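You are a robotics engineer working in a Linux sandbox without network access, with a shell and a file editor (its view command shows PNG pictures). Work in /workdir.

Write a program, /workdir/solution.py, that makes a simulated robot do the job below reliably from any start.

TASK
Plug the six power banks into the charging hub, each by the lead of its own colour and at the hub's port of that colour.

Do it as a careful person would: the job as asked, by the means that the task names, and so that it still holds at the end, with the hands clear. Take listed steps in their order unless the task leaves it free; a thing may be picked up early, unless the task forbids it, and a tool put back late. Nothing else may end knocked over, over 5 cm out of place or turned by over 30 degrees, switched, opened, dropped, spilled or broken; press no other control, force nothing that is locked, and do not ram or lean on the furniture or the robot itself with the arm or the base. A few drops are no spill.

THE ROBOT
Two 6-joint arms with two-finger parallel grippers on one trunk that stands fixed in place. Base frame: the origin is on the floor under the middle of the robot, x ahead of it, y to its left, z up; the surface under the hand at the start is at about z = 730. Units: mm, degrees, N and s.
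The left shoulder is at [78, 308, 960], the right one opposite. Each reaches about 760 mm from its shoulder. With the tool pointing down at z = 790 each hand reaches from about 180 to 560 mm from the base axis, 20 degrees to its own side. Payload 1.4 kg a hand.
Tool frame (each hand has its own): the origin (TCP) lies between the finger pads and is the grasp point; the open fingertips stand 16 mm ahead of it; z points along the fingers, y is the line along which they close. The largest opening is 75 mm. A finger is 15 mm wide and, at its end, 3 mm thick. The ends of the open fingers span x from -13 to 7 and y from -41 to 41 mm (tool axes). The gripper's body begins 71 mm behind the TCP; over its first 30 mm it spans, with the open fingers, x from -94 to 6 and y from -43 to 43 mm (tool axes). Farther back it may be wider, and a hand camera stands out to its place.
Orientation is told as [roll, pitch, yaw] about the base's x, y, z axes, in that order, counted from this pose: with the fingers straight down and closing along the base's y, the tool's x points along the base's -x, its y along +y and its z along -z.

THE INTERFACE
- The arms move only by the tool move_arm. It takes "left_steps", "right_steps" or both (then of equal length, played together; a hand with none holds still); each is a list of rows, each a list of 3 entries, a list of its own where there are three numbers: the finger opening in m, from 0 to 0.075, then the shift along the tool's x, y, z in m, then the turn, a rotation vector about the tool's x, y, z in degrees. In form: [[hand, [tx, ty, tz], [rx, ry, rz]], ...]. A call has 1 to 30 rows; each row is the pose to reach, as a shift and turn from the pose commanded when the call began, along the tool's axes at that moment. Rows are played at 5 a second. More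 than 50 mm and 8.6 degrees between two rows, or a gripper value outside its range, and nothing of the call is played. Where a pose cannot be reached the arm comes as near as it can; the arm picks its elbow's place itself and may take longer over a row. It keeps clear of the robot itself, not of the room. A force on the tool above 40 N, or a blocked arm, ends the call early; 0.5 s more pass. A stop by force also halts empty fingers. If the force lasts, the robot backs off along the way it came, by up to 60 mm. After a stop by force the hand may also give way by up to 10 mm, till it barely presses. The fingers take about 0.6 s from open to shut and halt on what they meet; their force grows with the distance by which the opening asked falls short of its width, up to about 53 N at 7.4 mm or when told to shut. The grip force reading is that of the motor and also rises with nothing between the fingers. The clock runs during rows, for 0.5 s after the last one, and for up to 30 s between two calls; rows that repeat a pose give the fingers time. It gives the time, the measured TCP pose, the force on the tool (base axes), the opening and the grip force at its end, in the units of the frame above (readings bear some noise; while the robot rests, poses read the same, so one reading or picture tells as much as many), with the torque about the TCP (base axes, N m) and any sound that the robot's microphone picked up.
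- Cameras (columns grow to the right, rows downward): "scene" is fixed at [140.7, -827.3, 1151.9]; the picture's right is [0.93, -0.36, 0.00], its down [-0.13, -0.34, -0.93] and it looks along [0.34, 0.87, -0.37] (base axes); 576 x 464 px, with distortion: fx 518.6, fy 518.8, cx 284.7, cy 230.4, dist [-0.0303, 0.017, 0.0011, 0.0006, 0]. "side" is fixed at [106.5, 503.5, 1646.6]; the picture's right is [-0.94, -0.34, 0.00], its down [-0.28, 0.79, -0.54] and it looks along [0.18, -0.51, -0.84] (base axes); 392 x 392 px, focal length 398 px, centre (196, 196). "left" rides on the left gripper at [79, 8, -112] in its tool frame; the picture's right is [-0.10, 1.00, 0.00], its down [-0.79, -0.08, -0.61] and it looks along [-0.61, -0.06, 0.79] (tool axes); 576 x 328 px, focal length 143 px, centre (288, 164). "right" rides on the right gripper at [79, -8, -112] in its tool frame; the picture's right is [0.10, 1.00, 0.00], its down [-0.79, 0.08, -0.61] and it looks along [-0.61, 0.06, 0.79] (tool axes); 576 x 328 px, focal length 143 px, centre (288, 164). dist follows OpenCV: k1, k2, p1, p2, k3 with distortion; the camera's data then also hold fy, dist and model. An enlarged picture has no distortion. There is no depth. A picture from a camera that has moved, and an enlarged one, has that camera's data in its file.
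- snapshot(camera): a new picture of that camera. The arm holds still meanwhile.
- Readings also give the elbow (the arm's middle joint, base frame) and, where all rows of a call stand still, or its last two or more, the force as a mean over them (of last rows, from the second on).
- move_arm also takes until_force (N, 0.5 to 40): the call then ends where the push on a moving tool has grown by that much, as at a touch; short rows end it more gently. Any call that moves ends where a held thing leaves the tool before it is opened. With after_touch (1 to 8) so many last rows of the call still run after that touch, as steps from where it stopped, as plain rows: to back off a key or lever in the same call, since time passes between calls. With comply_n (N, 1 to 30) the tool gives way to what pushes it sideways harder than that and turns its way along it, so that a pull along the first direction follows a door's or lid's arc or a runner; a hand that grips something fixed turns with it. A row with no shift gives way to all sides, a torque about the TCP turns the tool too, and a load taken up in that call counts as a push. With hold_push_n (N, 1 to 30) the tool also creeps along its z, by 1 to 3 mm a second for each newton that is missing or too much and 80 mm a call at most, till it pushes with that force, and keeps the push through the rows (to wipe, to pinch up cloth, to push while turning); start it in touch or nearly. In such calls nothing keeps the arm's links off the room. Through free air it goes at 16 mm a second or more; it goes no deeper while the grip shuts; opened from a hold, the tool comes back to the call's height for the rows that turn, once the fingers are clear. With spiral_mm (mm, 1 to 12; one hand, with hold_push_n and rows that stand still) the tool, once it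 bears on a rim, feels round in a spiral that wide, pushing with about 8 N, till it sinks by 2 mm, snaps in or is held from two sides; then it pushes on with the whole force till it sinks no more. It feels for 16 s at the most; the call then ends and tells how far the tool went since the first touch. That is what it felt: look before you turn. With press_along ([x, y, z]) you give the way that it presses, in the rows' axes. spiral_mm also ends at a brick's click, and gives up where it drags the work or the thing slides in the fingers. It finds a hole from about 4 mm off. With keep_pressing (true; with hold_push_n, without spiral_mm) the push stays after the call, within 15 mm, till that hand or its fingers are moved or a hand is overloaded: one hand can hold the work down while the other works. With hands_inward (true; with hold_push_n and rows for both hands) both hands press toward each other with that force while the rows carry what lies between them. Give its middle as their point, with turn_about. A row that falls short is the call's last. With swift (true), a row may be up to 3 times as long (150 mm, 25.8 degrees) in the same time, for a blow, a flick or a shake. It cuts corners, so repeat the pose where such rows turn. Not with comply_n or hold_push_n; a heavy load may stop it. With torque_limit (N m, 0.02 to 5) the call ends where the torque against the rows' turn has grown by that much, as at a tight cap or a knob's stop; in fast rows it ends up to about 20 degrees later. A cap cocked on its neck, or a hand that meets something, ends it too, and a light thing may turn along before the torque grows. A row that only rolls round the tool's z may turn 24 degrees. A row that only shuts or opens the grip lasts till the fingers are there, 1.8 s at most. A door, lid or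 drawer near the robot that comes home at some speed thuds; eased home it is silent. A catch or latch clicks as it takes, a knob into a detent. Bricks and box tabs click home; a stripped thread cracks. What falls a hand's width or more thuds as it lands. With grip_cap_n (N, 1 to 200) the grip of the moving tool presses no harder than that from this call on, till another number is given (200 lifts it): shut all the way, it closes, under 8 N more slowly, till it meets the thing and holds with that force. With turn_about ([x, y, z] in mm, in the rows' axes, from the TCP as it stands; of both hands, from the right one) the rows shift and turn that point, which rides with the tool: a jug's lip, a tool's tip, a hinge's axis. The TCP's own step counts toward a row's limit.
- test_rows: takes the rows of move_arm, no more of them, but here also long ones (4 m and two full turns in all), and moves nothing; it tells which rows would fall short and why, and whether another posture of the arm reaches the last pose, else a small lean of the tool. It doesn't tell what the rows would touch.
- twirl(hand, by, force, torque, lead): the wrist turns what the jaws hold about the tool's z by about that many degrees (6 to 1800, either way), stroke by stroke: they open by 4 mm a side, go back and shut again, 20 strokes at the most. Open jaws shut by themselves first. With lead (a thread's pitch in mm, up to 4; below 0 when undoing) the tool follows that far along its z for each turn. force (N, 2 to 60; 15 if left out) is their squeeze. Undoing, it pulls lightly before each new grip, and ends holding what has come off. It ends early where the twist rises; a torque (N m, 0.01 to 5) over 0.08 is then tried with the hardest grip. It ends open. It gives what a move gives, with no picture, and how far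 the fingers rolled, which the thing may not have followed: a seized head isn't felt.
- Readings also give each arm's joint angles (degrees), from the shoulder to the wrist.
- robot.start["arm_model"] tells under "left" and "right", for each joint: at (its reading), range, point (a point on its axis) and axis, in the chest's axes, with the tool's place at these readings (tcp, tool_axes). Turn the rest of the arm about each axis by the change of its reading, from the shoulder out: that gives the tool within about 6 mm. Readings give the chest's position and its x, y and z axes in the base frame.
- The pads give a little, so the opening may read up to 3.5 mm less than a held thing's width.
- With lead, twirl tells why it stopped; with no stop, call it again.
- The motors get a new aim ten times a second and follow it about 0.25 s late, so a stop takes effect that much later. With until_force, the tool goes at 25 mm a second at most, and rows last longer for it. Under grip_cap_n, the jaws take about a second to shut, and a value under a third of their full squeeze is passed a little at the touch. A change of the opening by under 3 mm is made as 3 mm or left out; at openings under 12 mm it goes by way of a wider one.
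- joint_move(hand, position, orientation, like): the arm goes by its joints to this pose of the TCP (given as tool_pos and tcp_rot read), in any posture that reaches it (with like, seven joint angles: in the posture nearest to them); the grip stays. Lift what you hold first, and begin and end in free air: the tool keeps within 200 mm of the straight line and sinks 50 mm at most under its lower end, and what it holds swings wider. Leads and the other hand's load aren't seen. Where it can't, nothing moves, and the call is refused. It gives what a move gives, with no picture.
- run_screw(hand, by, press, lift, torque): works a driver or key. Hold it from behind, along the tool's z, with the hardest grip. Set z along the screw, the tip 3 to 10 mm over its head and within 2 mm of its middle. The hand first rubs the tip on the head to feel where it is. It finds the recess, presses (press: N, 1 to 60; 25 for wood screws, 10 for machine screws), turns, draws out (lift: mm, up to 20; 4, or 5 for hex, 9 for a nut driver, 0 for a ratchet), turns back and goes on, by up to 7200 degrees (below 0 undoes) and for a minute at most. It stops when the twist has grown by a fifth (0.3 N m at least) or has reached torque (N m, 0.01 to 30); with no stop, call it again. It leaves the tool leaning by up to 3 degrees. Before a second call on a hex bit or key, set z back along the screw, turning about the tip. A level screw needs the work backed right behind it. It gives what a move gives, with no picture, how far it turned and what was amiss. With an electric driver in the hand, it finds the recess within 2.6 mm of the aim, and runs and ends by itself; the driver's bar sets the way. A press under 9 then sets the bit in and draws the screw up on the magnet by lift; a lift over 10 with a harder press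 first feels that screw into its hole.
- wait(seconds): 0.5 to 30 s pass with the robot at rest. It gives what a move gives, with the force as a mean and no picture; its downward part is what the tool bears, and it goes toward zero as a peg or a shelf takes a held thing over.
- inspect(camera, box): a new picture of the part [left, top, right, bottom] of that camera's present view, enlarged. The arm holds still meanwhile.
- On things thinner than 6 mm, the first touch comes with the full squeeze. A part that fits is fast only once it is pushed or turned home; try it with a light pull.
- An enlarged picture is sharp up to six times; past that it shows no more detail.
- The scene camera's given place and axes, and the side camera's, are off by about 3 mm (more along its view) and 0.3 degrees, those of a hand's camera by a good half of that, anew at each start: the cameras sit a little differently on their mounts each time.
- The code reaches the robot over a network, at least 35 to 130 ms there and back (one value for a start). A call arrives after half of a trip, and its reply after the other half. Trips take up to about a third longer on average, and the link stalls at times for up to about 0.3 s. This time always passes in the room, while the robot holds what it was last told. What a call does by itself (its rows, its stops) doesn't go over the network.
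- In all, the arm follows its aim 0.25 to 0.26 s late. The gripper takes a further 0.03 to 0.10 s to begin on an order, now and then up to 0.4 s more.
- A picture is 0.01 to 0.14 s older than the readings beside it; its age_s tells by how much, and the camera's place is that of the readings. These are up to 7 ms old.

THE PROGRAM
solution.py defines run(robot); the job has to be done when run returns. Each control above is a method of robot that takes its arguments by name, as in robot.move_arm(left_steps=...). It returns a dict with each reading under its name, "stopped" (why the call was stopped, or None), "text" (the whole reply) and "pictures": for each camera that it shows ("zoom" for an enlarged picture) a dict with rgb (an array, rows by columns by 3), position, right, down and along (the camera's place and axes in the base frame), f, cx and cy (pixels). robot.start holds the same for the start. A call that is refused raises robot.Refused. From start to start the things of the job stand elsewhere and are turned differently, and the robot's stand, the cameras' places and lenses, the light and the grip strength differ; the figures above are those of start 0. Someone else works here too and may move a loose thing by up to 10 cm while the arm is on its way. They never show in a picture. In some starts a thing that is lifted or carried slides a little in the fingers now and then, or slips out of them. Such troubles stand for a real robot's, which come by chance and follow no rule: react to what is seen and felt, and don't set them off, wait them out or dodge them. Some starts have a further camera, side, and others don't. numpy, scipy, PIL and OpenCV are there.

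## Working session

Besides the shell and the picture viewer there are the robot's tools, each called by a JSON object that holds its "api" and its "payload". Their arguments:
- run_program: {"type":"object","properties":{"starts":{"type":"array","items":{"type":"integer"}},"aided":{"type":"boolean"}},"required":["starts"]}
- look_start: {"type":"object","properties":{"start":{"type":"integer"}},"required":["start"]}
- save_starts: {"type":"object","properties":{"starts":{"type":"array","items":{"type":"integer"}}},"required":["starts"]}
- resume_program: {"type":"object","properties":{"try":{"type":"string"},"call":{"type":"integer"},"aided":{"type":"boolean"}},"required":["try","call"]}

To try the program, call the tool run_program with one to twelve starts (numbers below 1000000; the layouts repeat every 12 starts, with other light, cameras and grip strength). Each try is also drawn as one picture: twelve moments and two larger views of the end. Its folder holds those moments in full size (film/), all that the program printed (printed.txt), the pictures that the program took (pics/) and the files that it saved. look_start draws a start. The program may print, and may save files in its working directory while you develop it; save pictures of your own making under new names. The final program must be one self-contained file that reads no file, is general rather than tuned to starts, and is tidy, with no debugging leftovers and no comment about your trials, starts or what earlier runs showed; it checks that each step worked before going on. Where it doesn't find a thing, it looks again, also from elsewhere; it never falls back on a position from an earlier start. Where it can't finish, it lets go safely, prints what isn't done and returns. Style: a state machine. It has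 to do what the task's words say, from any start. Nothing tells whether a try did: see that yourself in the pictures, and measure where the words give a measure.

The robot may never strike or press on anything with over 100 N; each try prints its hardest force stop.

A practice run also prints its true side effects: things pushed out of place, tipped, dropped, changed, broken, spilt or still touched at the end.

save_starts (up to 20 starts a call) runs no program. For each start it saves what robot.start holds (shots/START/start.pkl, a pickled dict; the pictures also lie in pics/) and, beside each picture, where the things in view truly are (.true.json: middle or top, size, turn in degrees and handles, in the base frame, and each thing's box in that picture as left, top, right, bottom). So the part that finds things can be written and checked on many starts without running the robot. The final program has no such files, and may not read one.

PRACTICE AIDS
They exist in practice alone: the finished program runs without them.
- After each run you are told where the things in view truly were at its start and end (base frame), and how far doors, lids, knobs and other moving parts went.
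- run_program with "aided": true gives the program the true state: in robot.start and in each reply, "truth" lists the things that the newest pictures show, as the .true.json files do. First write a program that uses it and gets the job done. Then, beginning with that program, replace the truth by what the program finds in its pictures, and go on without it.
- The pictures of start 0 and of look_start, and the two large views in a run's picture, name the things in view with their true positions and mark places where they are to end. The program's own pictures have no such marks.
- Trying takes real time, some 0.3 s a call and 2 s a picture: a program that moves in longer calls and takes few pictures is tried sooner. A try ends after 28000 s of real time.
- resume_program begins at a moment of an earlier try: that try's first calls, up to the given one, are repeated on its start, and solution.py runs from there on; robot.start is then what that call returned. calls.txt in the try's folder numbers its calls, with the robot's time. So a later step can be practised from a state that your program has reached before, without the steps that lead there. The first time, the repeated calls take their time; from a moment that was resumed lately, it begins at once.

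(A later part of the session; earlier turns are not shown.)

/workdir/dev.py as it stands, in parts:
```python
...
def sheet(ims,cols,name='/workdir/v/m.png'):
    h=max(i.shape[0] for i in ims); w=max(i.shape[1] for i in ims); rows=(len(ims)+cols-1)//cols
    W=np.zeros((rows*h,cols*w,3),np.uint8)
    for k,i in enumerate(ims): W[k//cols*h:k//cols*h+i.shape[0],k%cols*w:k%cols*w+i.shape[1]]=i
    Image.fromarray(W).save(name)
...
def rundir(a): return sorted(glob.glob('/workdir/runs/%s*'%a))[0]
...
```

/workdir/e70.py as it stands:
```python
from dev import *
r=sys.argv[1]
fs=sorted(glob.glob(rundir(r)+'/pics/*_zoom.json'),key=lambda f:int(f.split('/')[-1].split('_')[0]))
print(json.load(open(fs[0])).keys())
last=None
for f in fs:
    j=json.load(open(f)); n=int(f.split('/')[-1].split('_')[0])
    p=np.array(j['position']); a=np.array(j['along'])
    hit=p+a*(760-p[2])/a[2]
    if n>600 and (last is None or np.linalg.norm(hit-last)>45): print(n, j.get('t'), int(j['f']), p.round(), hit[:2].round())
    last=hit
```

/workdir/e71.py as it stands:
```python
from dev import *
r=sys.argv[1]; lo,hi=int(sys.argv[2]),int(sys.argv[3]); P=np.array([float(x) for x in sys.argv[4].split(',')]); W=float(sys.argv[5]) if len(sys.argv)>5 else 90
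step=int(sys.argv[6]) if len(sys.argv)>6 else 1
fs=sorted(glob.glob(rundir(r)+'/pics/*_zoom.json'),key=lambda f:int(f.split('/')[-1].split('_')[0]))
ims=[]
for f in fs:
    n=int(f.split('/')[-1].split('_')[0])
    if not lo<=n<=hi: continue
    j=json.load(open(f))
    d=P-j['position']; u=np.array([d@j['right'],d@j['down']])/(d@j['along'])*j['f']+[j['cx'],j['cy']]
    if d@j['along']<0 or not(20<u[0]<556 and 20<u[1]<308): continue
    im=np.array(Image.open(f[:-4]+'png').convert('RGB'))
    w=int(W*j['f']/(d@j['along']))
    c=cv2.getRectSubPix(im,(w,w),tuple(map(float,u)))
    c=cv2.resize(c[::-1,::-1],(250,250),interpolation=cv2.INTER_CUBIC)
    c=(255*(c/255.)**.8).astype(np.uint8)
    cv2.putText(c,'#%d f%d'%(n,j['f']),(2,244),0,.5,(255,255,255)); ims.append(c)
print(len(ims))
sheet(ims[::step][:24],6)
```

View /workdir/v/gl87.png

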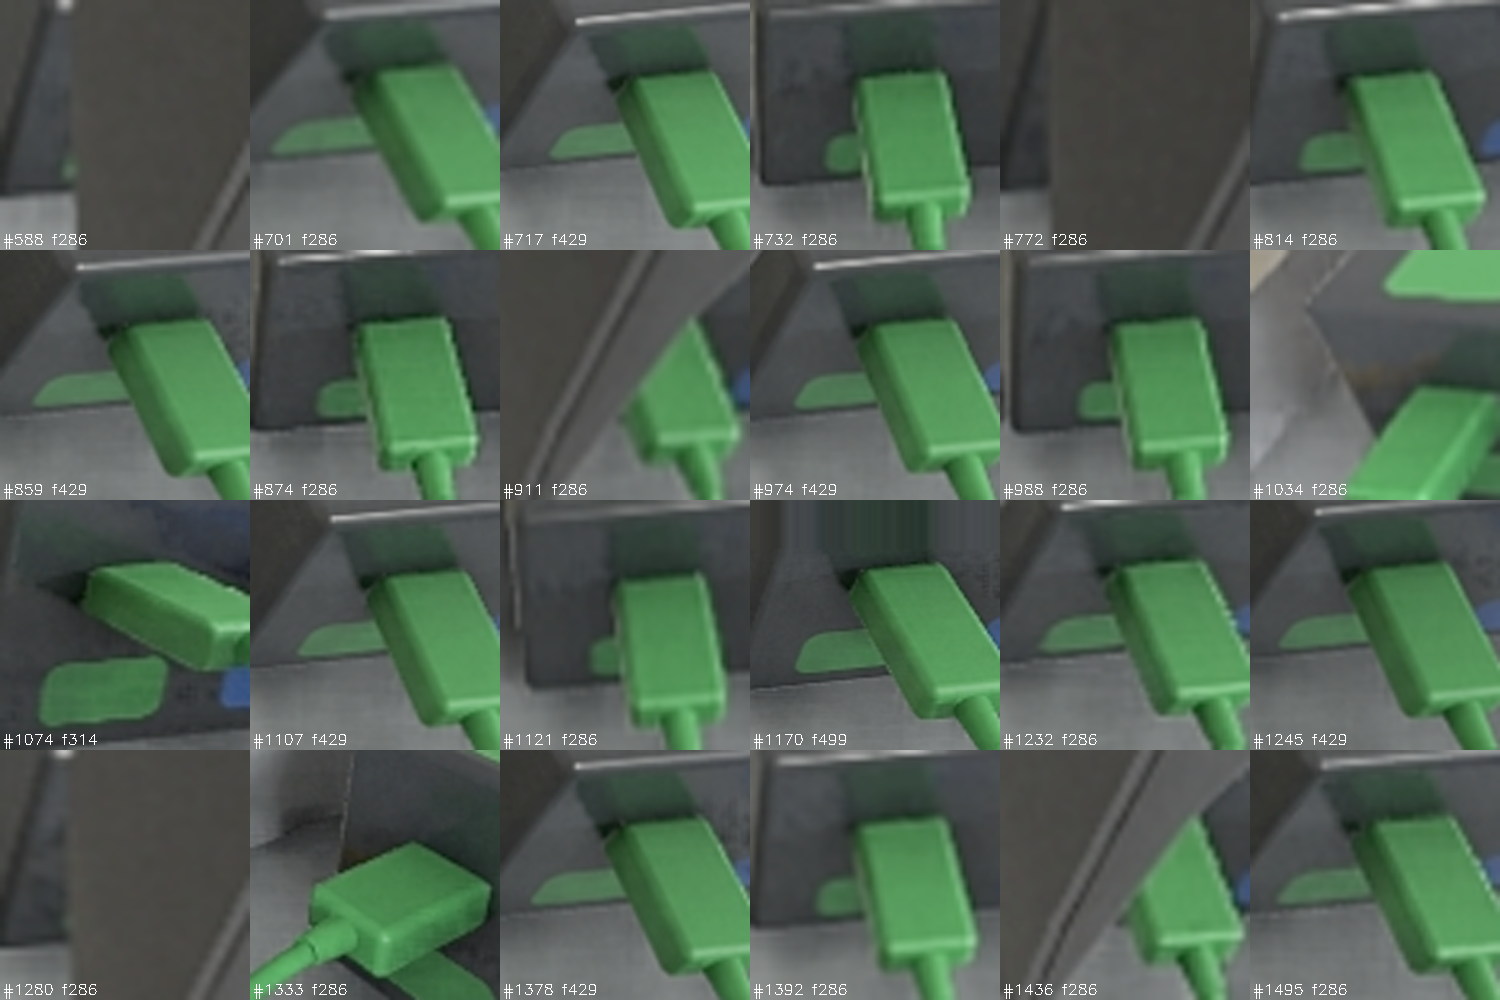

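```bash
cd /workdir && python e71.py 074_start87 1500 2500 522,90,764 45 9 && cp v/m.png v/gl87.png; python e70.py 074_start87 | awk '$1>1900' | cut -c1-70; grep -n "LARGE =\|SMALL =" solution.py
```

```text
217
dict_keys(['position', 'right', 'down', 'along', 'f', 'cx', 'cy', 'age
1903 None 286 [ 324.  209. 1015.] [515. 184.]
1905 None 286 [ 244.  209. 1024.] [362. 187.]
1907 None 286 [ 241.   10. 1031.] [362. -17.]
1910 None 286 [ 262. -211. 1031.] [ 355. -196.]
1912 None 286 [ 394. -296.  954.] [ 591. -279.]
1914 None 286 [ 396. -152.  953.] [ 594. -137.]
1916 None 286 [382. -66. 954.] [581. -52.]
1919 None 286 [379. 109. 958.] [629.  80.]
1921 None 286 [383. 298. 949.] [614. 279.]
1923 None 286 [390. 216. 956.] [642. 189.]
1926 None 286 [ 255.  221. 1023.] [374. 199.]
1928 None 286 [ 356.  218. 1017.] [549. 193.]
1931 None 429 [258. 106. 894.] [400. 129.]
1940 None 286 [ 316.  148. 1014.] [487. 126.]
1942 None 286 [398. 122. 970.] [603.  98.]
1946 None 286 [393.  -9. 865.] [484. 206.]
1951 None 710 [399.  17. 847.] [447. 111.]
1955 None 314 [333. 270. 856.] [632. 245.]
1959 None 429 [350. 230. 830.] [530. 216.]
1989 None 286 [410. 216. 980.] [576. 196.]
2004 None 286 [387. 134. 972.] [537. 115.]
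2017 None 286 [ 407. -224.  981.] [ 542. -208.]
2023 None 286 [ 411. -290.  976.] [ 539. -275.]
2027 None 286 [ 365.  130. 1019.] [560. 103.]
2030 None 286 [ 344. -211. 1018.] [ 498. -195.]
2032 None 286 [ 336. -116. 1018.] [ 492. -104.]
2037 None 286 [ 325.  210. 1017.] [518. 183.]
2039 None 286 [389. 221. 956.] [634. 197.]
2042 None 286 [ 255.  223. 1022.] [374. 202.]
2044 None 286 [ 355.  221. 1016.] [548. 195.]
2047 None 429 [258. 106. 895.] [400. 132.]
2056 None 286 [ 314.  149. 1011.] [480. 128.]
2058 None 286 [400. 126. 968.] [609. 101.]
2062 None 286 [389.  -3. 864.] [491. 202.]
2067 None 710 [394.  21. 842.] [445. 112.]
2071 None 314 [335. 270. 856.] [624. 247.]
2075 None 429 [352. 229. 827.] [534. 215.]
2096 None 314 [326. 272. 856.] [569. 257.]
2100 None 429 [349. 229. 833.] [529. 217.]
2117 None 286 [ 334.  261. 1015.] [525. 239.]
2123 None 286 [272. 194. 828.] [623. 324.]
2128 None 710 [267. 192. 779.] [357. 225.]
2132 None 314 [306. -48. 839.] [700. -75.]
2136 None 429 [329. -86. 819.] [ 628. -106.]
2147 None 286 [ 323.  292. 1014.] [512. 272.]
2152 None 286 [ 251.   91. 1022.] [365.  70.]
2154 None 286 [ 345.   89. 1020.] [536.  61.]
2157 None 286 [345. 120. 857.] [426. 330.]
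2162 None 710 [348. 125. 816.] [388. 228.]
2171 None 286 [ 272.  106. 1025.] [414.  81.]
2179 None 286 [319. -41. 852.] [350. 154.]
2184 None 710 [314. -41. 804.] [327.  52.]
2188 None 314 [ 338. -271.  861.] [ 547. -252.]
2192 None 429 [ 358. -231.  834.] [ 508. -222.]
2203 None 286 [ 413. -288.  982.] [ 551. -272.]
2209 None 286 [ 406. -222.  980.] [ 538. -208.]
2240 None 286 [404. 179. 980.] [570. 159.]
2265 None 342 [388. -68. 870.] [612. -56.]
2271 None 429 [387. -66. 829.] [533. -60.]
2278 None 286 [ 413. -289.  983.] [ 551. -275.]
2318 None 286 [404. 180. 980.] [571. 158.]
2343 None 342 [381. 226. 874.] [693. 200.]
2349 None 429 [381. 226. 832.] [585. 213.]
2369 None 286 [387. 134. 979.] [553. 111.]
2375 None 286 [372.  91. 979.] [537.  68.]
2382 None 286 [ 409. -223.  983.] [ 548. -206.]
2388 None 286 [ 412. -290.  977.] [ 540. -274.]
2392 None 342 [361. 273. 872.] [671. 246.]
2399 None 429 [380. 272. 832.] [583. 258.]
2410 None 286 [404. 181. 979.] [569. 159.]
2413 None 286 [387. 132. 978.] [550. 110.]
2432 None 286 [ 409. -221.  984.] [ 548. -204.]
367:LARGE = Shape('large', (25.7, 15.9, 8.9), 9.0, 22)
368:SMALL = Shape('small', (23.8, 12.35, 8.0), 6.5, 21)
```

View /workdir/v/gl87.png

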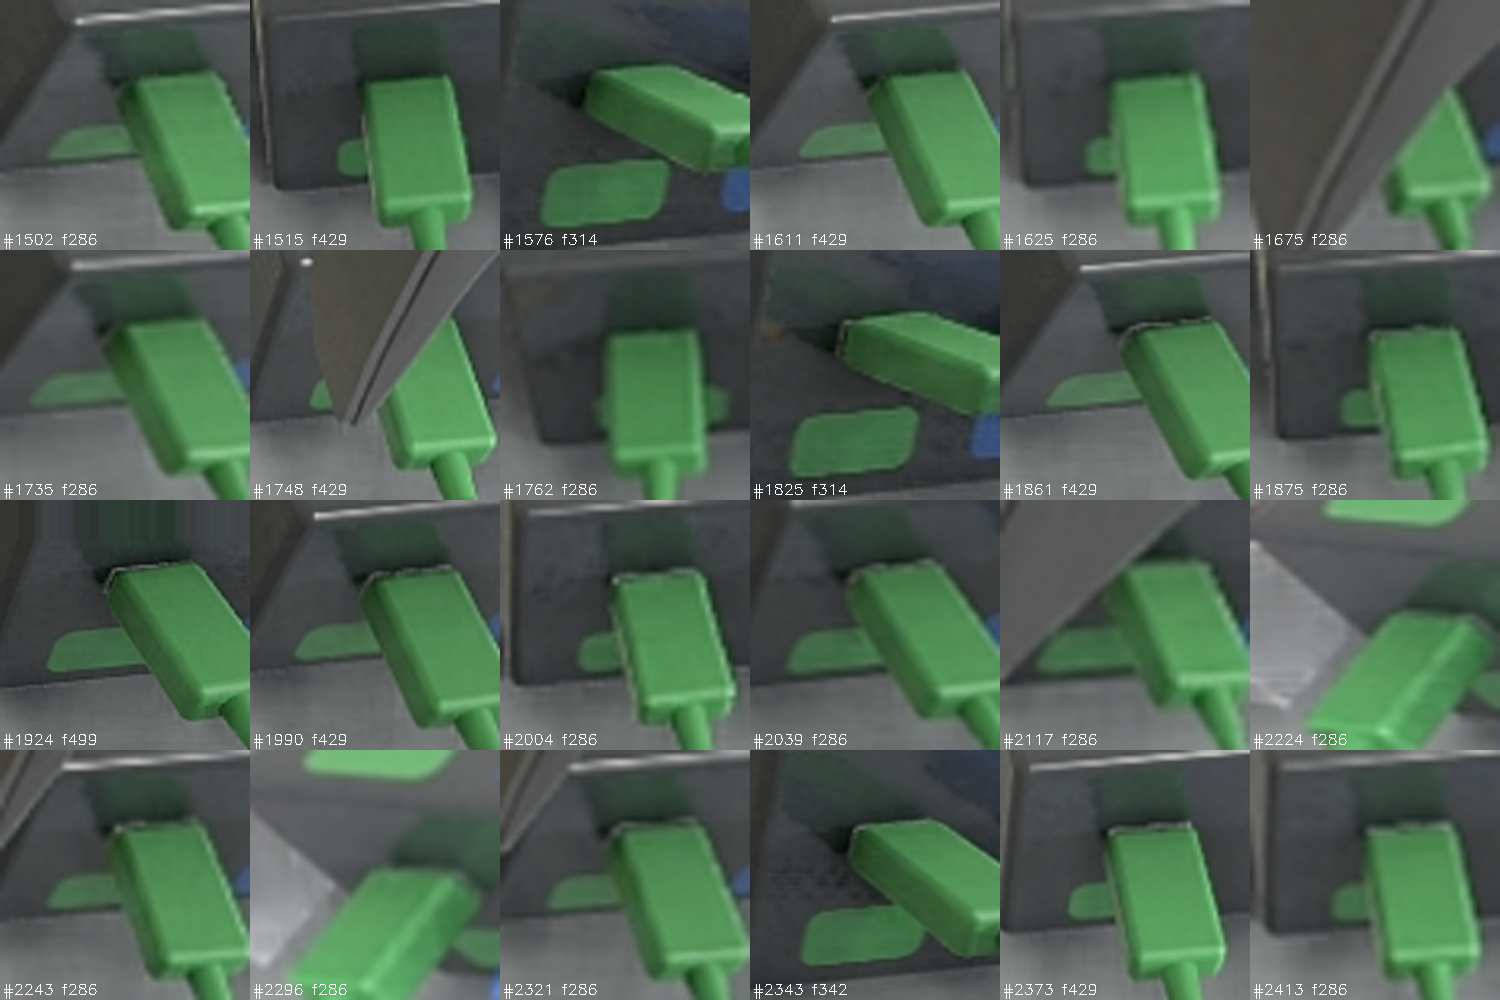

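```bash
cd /workdir && for r in runs/06[4-9]_start* runs/07*_start*; do echo "$r $(stat -c %y $r/printed.txt | cut -c12-19) first $(ls -tr --time-style=+%T -l $r/pics | sed -n 2p | awk '{print $6}') calls $(wc -l < $r/calls.txt)"; done; cat hy.json; sed -n 1,60p e63.py; grep -n "def cells" -A14 solution.py; grep -n "^class View" -A75 solution.py
```

```text
runs/064_start65 21:56:49 first 00:00:00 calls 646
runs/064_start66 21:58:10 first 00:00:00 calls 618
runs/064_start67 22:00:33 first 00:00:00 calls 730
runs/064_start68 21:59:53 first 00:00:00 calls 672
runs/064_start69 21:59:31 first 00:00:00 calls 707
runs/064_start70 22:00:32 first 00:00:00 calls 700
runs/065_start71 23:00:21 first 00:00:00 calls 752
runs/065_start72 23:00:13 first 00:00:00 calls 675
runs/065_start73 23:05:07 first 00:00:00 calls 916
runs/065_start74 22:56:21 first 00:00:00 calls 655
runs/065_start75 22:55:44 first 00:00:00 calls 645
runs/065_start76 23:01:44 first 00:00:00 calls 862
runs/066_start76 23:09:44 first  calls 1
runs/068_start76 23:10:50 first 00:00:00 calls 52
runs/069_start76 23:31:38 first 00:00:00 calls 645
runs/070_start76 23:34:10 first 00:00:00 calls 626
runs/071_start76 23:36:21 first 00:00:00 calls 679
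runs/072_start76 23:39:27 first 00:00:00 calls 672
runs/073_start77 00:08:46 first 00:00:00 calls 623
runs/073_start78 00:14:18 first 00:00:00 calls 732
runs/073_start79 00:13:11 first 00:00:00 calls 657
runs/073_start80 00:18:45 first 00:00:00 calls 976
runs/073_start81 00:10:58 first 00:00:00 calls 678
runs/073_start82 00:15:19 first 00:00:00 calls 737
runs/074_start83 00:55:11 first 00:00:00 calls 749
runs/074_start84 00:55:27 first 00:00:00 calls 708
runs/074_start85 00:59:49 first 00:00:00 calls 921
runs/074_start86 00:45:02 first 00:00:00 calls 609
runs/074_start87 01:46:15 first 00:00:00 calls 2364
runs/074_start88 00:47:39 first 00:00:00 calls 654
[-100,50,-50,0,0,50,100,50,0,50,50,0]
# e63.py RUN:huby .. : for every bank port, the last review picture that looks most squarely at it
from dev import *
S=130
ims=[]; HY=json.load(open("hy.json"))
for a in sys.argv[1:]:
    r=a; hy=HY[int(a[-2:])%12]
    fs=sorted(glob.glob(rundir(r)+'/pics/*_zoom.json'),key=lambda f:int(f.split('/')[-1].split('_')[0]))
    V=[]
    for f in fs[::-1]:
        j=json.load(open(f))
        if abs(j['f']-429)<10 and j['position'][2]>930: V.append((f,j))
        elif abs(j['f']-286)>10: break
    for y in (265,220,175,-175,-220,-265):
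        P=np.array([527,hy+y,764.]); best=None
        for f,j in V:
            d=P-j['position']; u=np.array([d@j['right'],d@j['down']])/(d@j['along'])*j['f']+[j['cx'],j['cy']]
            if not(50<u[0]<526 and 50<u[1]<278): continue
            im=np.array(Image.open(f[:-4]+'png').convert('RGB'))
            c=cv2.getRectSubPix(im,(70,70),tuple(map(float,u)))
            s=(c.max(2).astype(int)-c.min(2)>45).mean()-abs(d[1])/600
            if best is None or s>best[0]: best=s,c
        c=cv2.resize(best[1][::-1,::-1],(S,S),interpolation=cv2.INTER_CUBIC) if best else np.zeros((S,S,3),np.uint8)
        c=(255*(c/255.)**.75).astype(np.uint8)
        cv2.putText(c,r[-2:],(2,S-6),0,.5,(255,255,255)); ims.append(c)
sheet(ims,12)
905:def cells(T, along, across, step=1.0):
906-    """The cells of a rectangle in a level frame: their own two coordinates, and their places."""
907-    u, v = np.mgrid[along[0]:along[1] + step / 2:step, across[0]:across[1] + step / 2:step]
908-    return u, v, carry(T, np.stack([u, v, 0 * u], -1))
909-
910-
911-def clutter(plan, frame, opening, own):
912-    """How much fingers that come down at this frame would meet cables. own tells the places that are to be gripped."""
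913-    half = opening / 2
914-    u, v, places = cells(frame, (-14, 30), (-half - 10, half + 10))
915-    under = np.interp(abs(v) - half, [0, 4.5, 5], [1, 0.1, 0]) * np.interp(u, [-4, -3, 8, 16, 17], [0, 1, 1, 0.3, 0])
916-    return (~own(places) * ((plan.at(places) >= 0) * under / 10 + plan.at(places, plan.raised) / 16)).sum()
917-
918-
919-def astray(places):
130:class View:
131-    """A picture with its colours sorted. T is the camera's pose in the station's frame."""
132-
133-    def __init__(self, picture, cast):
134-        self.rgb = picture['rgb']
135-        self.f, self.centre = picture['f'], np.array([picture['cx'], picture['cy']])
136-        axes = np.stack([picture['right'], picture['down'], picture['along']], 1)
137-        self.read = self.T = pose(picture['position'], Rotation.from_matrix(axes).as_matrix())
138-        balanced = (self.rgb / cast).astype(np.float32)
139-        smooth = cv2.GaussianBlur(balanced, (0, 0), 0.6)
140-        self.hue, saturation, value = cv2.split(cv2.cvtColor(smooth / 255, cv2.COLOR_RGB2HSV))
141-        self.purity = saturation * value / (value + 0.06)
142-        off = abs(wrap(self.hue[..., None] - HUES.astype(np.float32)))
143-        vivid = (self.purity > 0.28) & (saturation * value > 0.06) & (off.min(2) < 25)
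144-        self.kind = np.where(vivid, off.argmin(2), BARE).astype(np.int8)
145-        self.light = cv2.GaussianBlur((balanced / 160) ** GAMMA * (160 / GAMMA), (0, 0), 0.6)
146-        self.tinted = {None: np.dstack([self.light, smooth.min(2)])}
147-
148-    def layers(self, colour):
149-        """The light of each pixel, and how purely it shows that colour; for None, how white it is."""
150-        if colour not in self.tinted:
151-            share = np.clip((HUE_SPANS[colour] - abs(wrap(self.hue - HUES[colour]))) / 6 + 0.5, 0, 1)
152-            self.tinted[colour] = np.dstack([self.light, self.purity * share]).astype(np.float32)
153-        return self.tinted[colour]
154-
155-    def foreign(self, colour):
156-        """Which pixels show another colour than that, or lie right beside such."""
157-        return cv2.dilate(((self.kind >= 0) & (self.kind != colour)).astype(np.uint8), np.ones((5, 5)))
158-
159-    def masked(self, solids):
160-        """The kind of each pixel, without what shows of the fingers and of these solids."""
161-        kind = self.kind.copy()
162-        for solid in solids + [carry(self.T, finger) for finger in self.fingers]:
163-            if carry(inv(self.T), solid)[:, 2].min() > 5:
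164-                corners = np.clip(self.project(solid), -2e4, 2e4).astype(np.int32)
165-                cv2.fillConvexPoly(kind, cv2.convexHull(corners), UNSEEN)
166-        return kind
167-
168-    def project(self, points, T=None):
169-        seen = carry(inv(self.T if T is None else T), points)
170-        return seen[..., :2] / np.maximum(seen[..., 2:], 1.0) * self.f + self.centre
171-
172-    def kinds_of(self, pixels, solids=None):
173-        """The kinds of a grid of pixels. With solids, those and the fingers count as unseen."""
174-        kind = self.kind if solids is None else self.masked(solids)
175-        return cv2.remap(kind, pixels.astype(np.float32), None, cv2.INTER_NEAREST, borderValue=UNSEEN)
176-
177-    def kinds_at(self, places, solids=None):
178-        return self.kinds_of(self.project(places), solids)
179-
180-    def on_level(self, pixels, z):
181-        """Where the rays of these pixels meet the level z."""
182-        flat = (np.asarray(pixels, float) - self.centre) / self.f
183-        rays = flat @ self.T[:3, :2].T + self.T[:3, 2]
184-        return self.T[:3, 3] + rays * (z - self.T[2, 3]) / np.minimum(rays[..., 2:], -1e-3)
185-
186-    def patches(self):
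187-        """The colour and the middle of each whole, four-cornered patch."""
188-        found = []
189-        for colour in range(len(COLOURS)):
190-            count, index, stats, _ = cv2.connectedComponentsWithStats((self.kind == colour).astype(np.uint8))
191-            for i, (x, y, w, h, area) in enumerate(stats[1:count], 1):
192-                if area < 25 or min(x, y) < 3 or x + w > index.shape[1] - 3 or y + h > index.shape[0] - 3:
193-                    continue
194-                m = cv2.moments((index[y:y + h, x:x + w] == i).astype(np.uint8))
195-                fill = area ** 2 / (12 * np.sqrt(max(m['mu20'] * m['mu02'] - m['mu11'] ** 2, 1e-6)))
196-                if 0.97 < fill < 1.08:
197-                    found.append((colour, np.array([x + m['m10'] / area, y + m['m01'] / area])))
198-        return found
199-
200-
201-def rounded_box(low, high, radius):
202-    """Points whose hull is a box, or a flat plate, with rounded edges."""
203-    low, high = np.array(low, float), np.array(high, float)
204-    radii = np.minimum(radius, (high - low) / 2)
205-    arc = np.radians(np.linspace(0, 90, 5))ls: cannot access 'runs/066_start76/pics': No such file or directory
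```

```bash
cd /workdir && cat > e72.py <<'E'
# e72.py RUN .. : for every hub port, the last review picture that looks most squarely at it
from dev import *
S=130
ims=[]; HY=json.load(open("hy.json"))
for r in sys.argv[1:]:
    hy=HY[int(r[-2:])%12]
    fs=sorted(glob.glob(rundir(r)+'/pics/*_zoom.json'),key=lambda f:int(f.split('/')[-1].split('_')[0]))
    V=[]
    for f in fs[::-1]:
        j=json.load(open(f))
        if abs(j['f']-429)<10 and j['position'][2]>930: V.append((f,j))
        elif abs(j['f']-286)>10: break
    for y in (90,54,18,-18,-54,-90):
        P=np.array([525,hy+y,764.]); best=None
        for f,j in V:
            d=P-j['position']; u=np.array([d@j['right'],d@j['down']])/(d@j['along'])*j['f']+[j['cx'],j['cy']]
            if not(40<u[0]<536 and 40<u[1]<288): continue
            im=np.array(Image.open(f[:-4]+'png').convert('RGB'))
            c=cv2.getRectSubPix(im,(64,64),tuple(map(float,u)))
            s=(c.max(2).astype(int)-c.min(2)>45).mean()-abs(d[1])/600
            if best is None or s>best[0]: best=s,c
        c=cv2.resize(best[1][::-1,::-1],(S,S),interpolation=cv2.INTER_CUBIC) if best else np.zeros((S,S,3),np.uint8)
        c=(255*(c/255.)**.75).astype(np.uint8)
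        cv2.putText(c,r[-2:],(2,S-6),0,.5,(255,255,255)); ims.append(c)
sheet(ims,12)
E
python e72.py 073_start{77,78,79,80,81,82} 074_start{83,84,85,86,87,88} && cp v/m.png v/hubs.png; nproc; sed -n 1,80p dev.py
```

```text
2
import pickle,glob,time,json,sys
dbg=print
from PIL import Image
for f in sorted(glob.glob('/workdir/src/[a-y]_*.py')): exec(compile(open(f).read(),f,'exec'))
np.set_printoptions(suppress=True,linewidth=170,precision=2)
def draw(view, T, parts, edges=(), scale=2, flip=True):
    im = cv2.resize(view.rgb, None, fx=scale, fy=scale, interpolation=cv2.INTER_CUBIC)
    P = lambda u: tuple(int(round(v)) for v in (u + 0.5) * scale - 0.5)
    for p in parts:
        got = p.outline(view, T, 0.5)
        if got:
            for u in got[1]: cv2.circle(im, P(u), 0, (255, 255, 255), -1)
    for e in edges:
        if e.view is view:
            for u, r in zip(e.pixels, e.misfit(T)): cv2.circle(im, P(u), 2 if scale>1.5 else 1, (0, 255, 255) if abs(r) < 0.8 else (255, 0, 255), -1)
    return im[::-1, ::-1] if flip else im
def sheet(ims,cols,name='/workdir/v/m.png'):
    h=max(i.shape[0] for i in ims); w=max(i.shape[1] for i in ims); rows=(len(ims)+cols-1)//cols
    W=np.zeros((rows*h,cols*w,3),np.uint8)
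    for k,i in enumerate(ims): W[k//cols*h:k//cols*h+i.shape[0],k%cols*w:k%cols*w+i.shape[1]]=i
    Image.fromarray(W).save(name)
def lastrun(n=1): return sorted(glob.glob('/workdir/runs/*'))[-n]
def view_of(L):
    R=L['read']
    if 'rgb' not in L: L['rgb']=cv2.imdecode(L['jpg'],1)
    v=View(dict(rgb=L['rgb'],f=L['f'],cx=L['c'][0],cy=L['c'][1],right=R[:3,0],down=R[:3,1],along=R[:3,2],position=R[:3,3]),L['cast']); v.q=L['q']; v.T=L['T']; v.fingers=L.get('fingers',[]); return v
class Fake:
    def __init__(s,n): s.start=pickle.load(open(f'/workdir/shots/{n%12}/start.pkl','rb'))

PAL=np.array([[255,0,0],[255,130,0],[255,255,0],[0,200,0],[0,80,255],[200,0,255],[30,30,30],[150,150,150]],np.uint8)
def rundir(a): return sorted(glob.glob('/workdir/runs/%s*'%a))[0]
def logof(a): return pickle.load(open(rundir(a)+'/log.pkl','rb'))['log']
```

View /workdir/v/hubs.png

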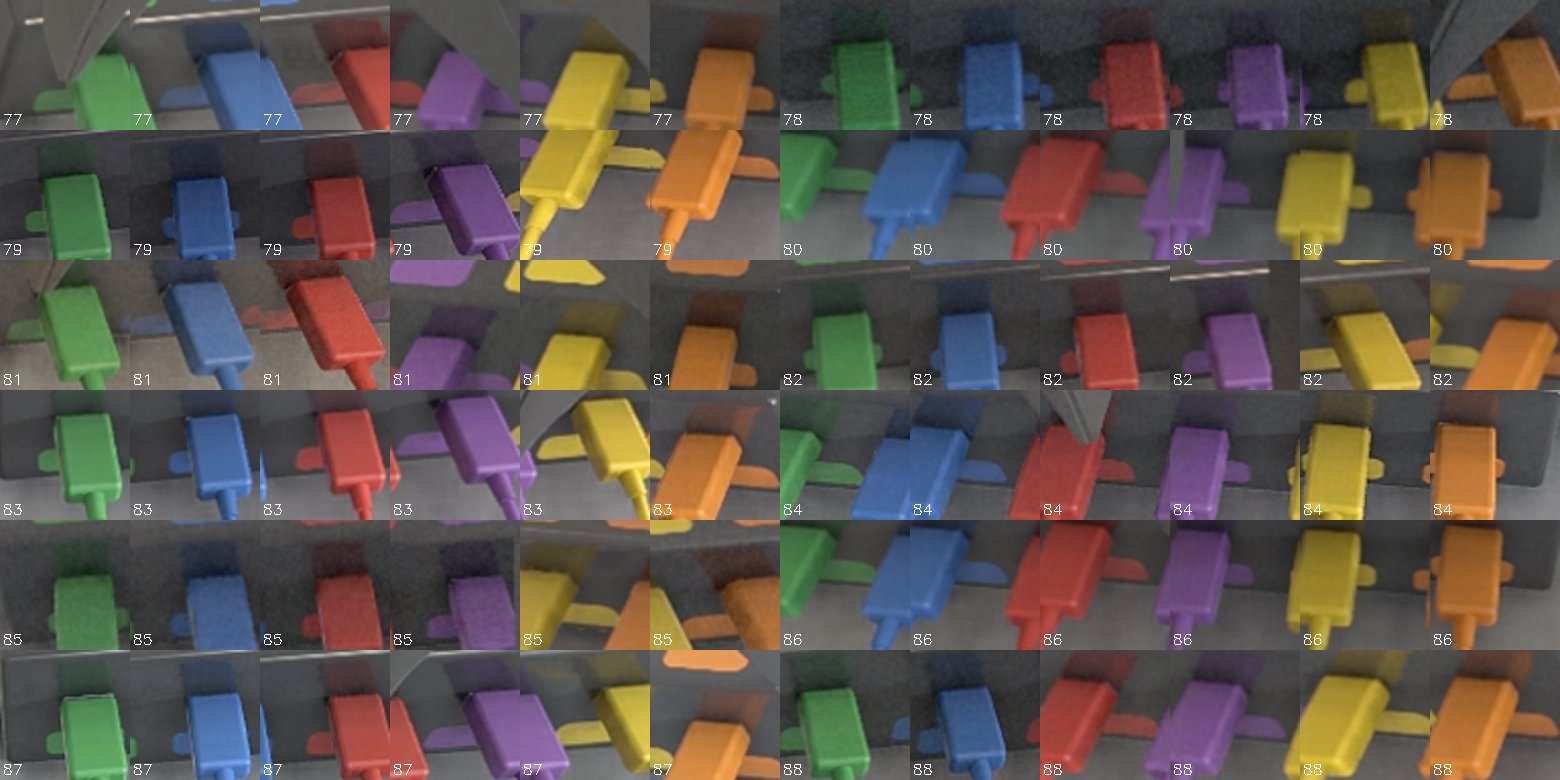

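```bash
cd /workdir && cat > e73.py <<'E'
# per try: offers (zoom 2.2) with their y, and R for each review, G for each regrip
from dev import *
HY=json.load(open("hy.json"))
for r in sys.argv[1:]:
    hy=HY[int(r[-2:])%12]
    fs=sorted(glob.glob(rundir(r)+'/pics/*_zoom.json'),key=lambda f:int(f.split('/')[-1].split('_')[0]))
    out=[]
    for f in fs:
        j=json.load(open(f)); n=int(f.split('/')[-1].split('_')[0]); p=j['position']
        if abs(j['f']-314)<4: out.append('%d:%d'%(n,p[1]-hy))
        elif abs(j['f']-342)<4: out.append('G%d'%n)
        elif abs(j['f']-429)<4 and p[2]>950 and (not out or out[-1][0]!='R'): out.append('R%d'%n)
    print(r[-2:],' '.join(out))
E
python e73.py 073_start{77,78,79,80,81,82} 074_start{83,84,85,86,87,88}; grep -v "^$" runs/073_start*/printed.txt | cut -c10-140
```

```text
77 67:230 104:-3 155:-61 192:-223 273:103 334:-221 381:70 415:232 488:66 521:276 555:-38 618:-265 R636
78 60:225 102:66 179:-83 212:94 295:-12 330:222 382:-227 440:-63 488:-48 548:-272 575:-272 632:54 676:270 R700 G741 R753
79 105:-216 143:96 192:63 225:228 298:-11 334:227 401:-50 433:-218 483:-42 547:-263 627:59 660:269 R679
80 65:238 103:4 156:59 225:280 356:40 422:-220 649:21 756:-216 841:75 878:231 917:-29 977:-264 R994
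81 61:217 99:58 192:-70 227:-231 298:-229 333:88 441:219 472:-14 547:51 580:265 611:-46 673:-277 R689
82 118:-218 152:96 201:61 235:224 308:-92 342:223 431:-220 470:-59 539:-41 597:-263 687:59 744:266 R761
83 64:-63 127:-228 212:-227 249:10 334:51 408:213 498:-100 537:214 585:-56 641:-271 693:44 748:259 R764
84 93:-68 137:-286 208:-25 242:231 310:105 346:-238 413:-103 490:77 578:-69 609:-242 641:42 696:269 R712
85 61:-75 97:99 176:68 209:230 281:-7 315:230 442:-68 482:-232 503:-233 522:-234 600:65 709:-37 789:-278 924:276 R947
86 64:-57 101:-227 198:-230 230:12 283:-92 327:228 395:64 426:228 474:-53 509:-278 542:52 601:271 R621
87 63:222 102:-7 158:66 237:223 249:230 R271 310:-9 390:-69 442:-226 508:3 564:-227 641:60 678:272 R702 828:270 R850 941:270 R968 1074:270 R1095 1204:268 R1227 1342:268 R1369 1465:269 R1487 1576:269 R1599 1703:269 R1727 1825:271 R1849 1955:269 R1984 2071:270 2096:271 2132:-48 2188:-270 R2204 G2265 R2279 G2343 R2355 G2392 R2405
88 108:-224 146:15 199:217 231:59 303:-91 337:220 411:-58 444:-225 500:-47 559:-272 589:48 646:266 R663
start77/printed.txt:All six banks are plugged into the hub.
start78/printed.txt:All six banks are plugged into the hub.
start79/printed.txt:All six banks are plugged into the hub.
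start80/printed.txt:blue small plug: it is not where it was seen
start80/printed.txt:blue small plug: it is not where it was seen
start80/printed.txt:red large plug: the left arm was stopped: stopped in row 10 (left hand): the force on the tool passed its limit
start80/printed.txt:All six banks are plugged into the hub.
start81/printed.txt:All six banks are plugged into the hub.
start82/printed.txt:purple large plug: it is not where it was seen
start82/printed.txt:All six banks are plugged into the hub.
```

```bash
cd /workdir && cat > e74.py <<'E'
from dev import *
ims=[]
for n0,y in [(271,175)]+[(n,220) for n in (702,850,968,1095,1227,1369,1487,1599,1727,1849,1984)]:
    P=np.array([510,y,752.]); best=None
    for n in range(n0,n0+16):
        f='runs/074_start87/pics/%03d_zoom.json'%n
        if not glob.glob(f): continue
        j=json.load(open(f))
        if abs(j['f']-429)>4: continue
        d=P-j['position']; u=np.array([d@j['right'],d@j['down']])/(d@j['along'])*j['f']+[j['cx'],j['cy']]
        if not(60<u[0]<516 and 60<u[1]<268): continue
        im=np.array(Image.open(f[:-4]+'png').convert('RGB'))
        c=cv2.getRectSubPix(im,(150,150),tuple(map(float,u)))
        s=(c.max(2).astype(int)-c.min(2)>45).mean()
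        if best is None or s>best[0]: best=s,c,n
    c=cv2.resize(best[1][::-1,::-1],(250,250),interpolation=cv2.INTER_CUBIC)
    cv2.putText(c,'#%d'%best[2],(2,244),0,.5,(255,255,255)); ims.append(c)
sheet(ims,6)
E
python e74.py && cp v/m.png v/drops.png; cmp solution.py final_073.py && echo unchanged; python lint.py; grep -n -i "start [0-9]\|#D\|dbg\|open(\|pickle" solution.py | head
```

```text
unchanged
unused local path arm
attrs never read set()
undefined set()
```

View /workdir/v/drops.png

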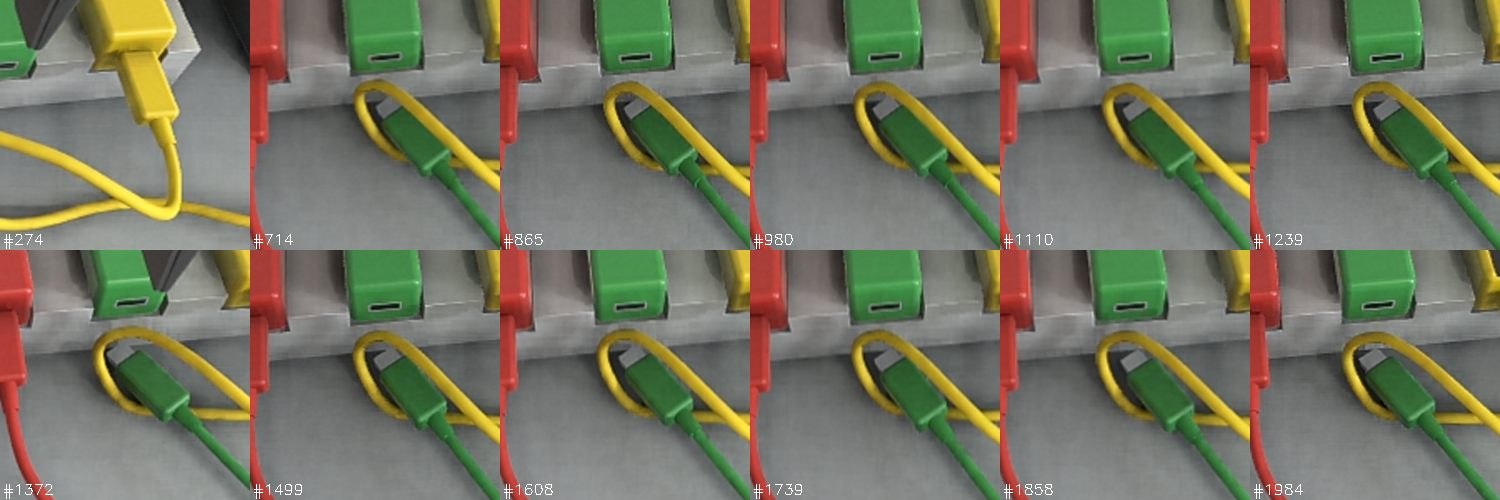

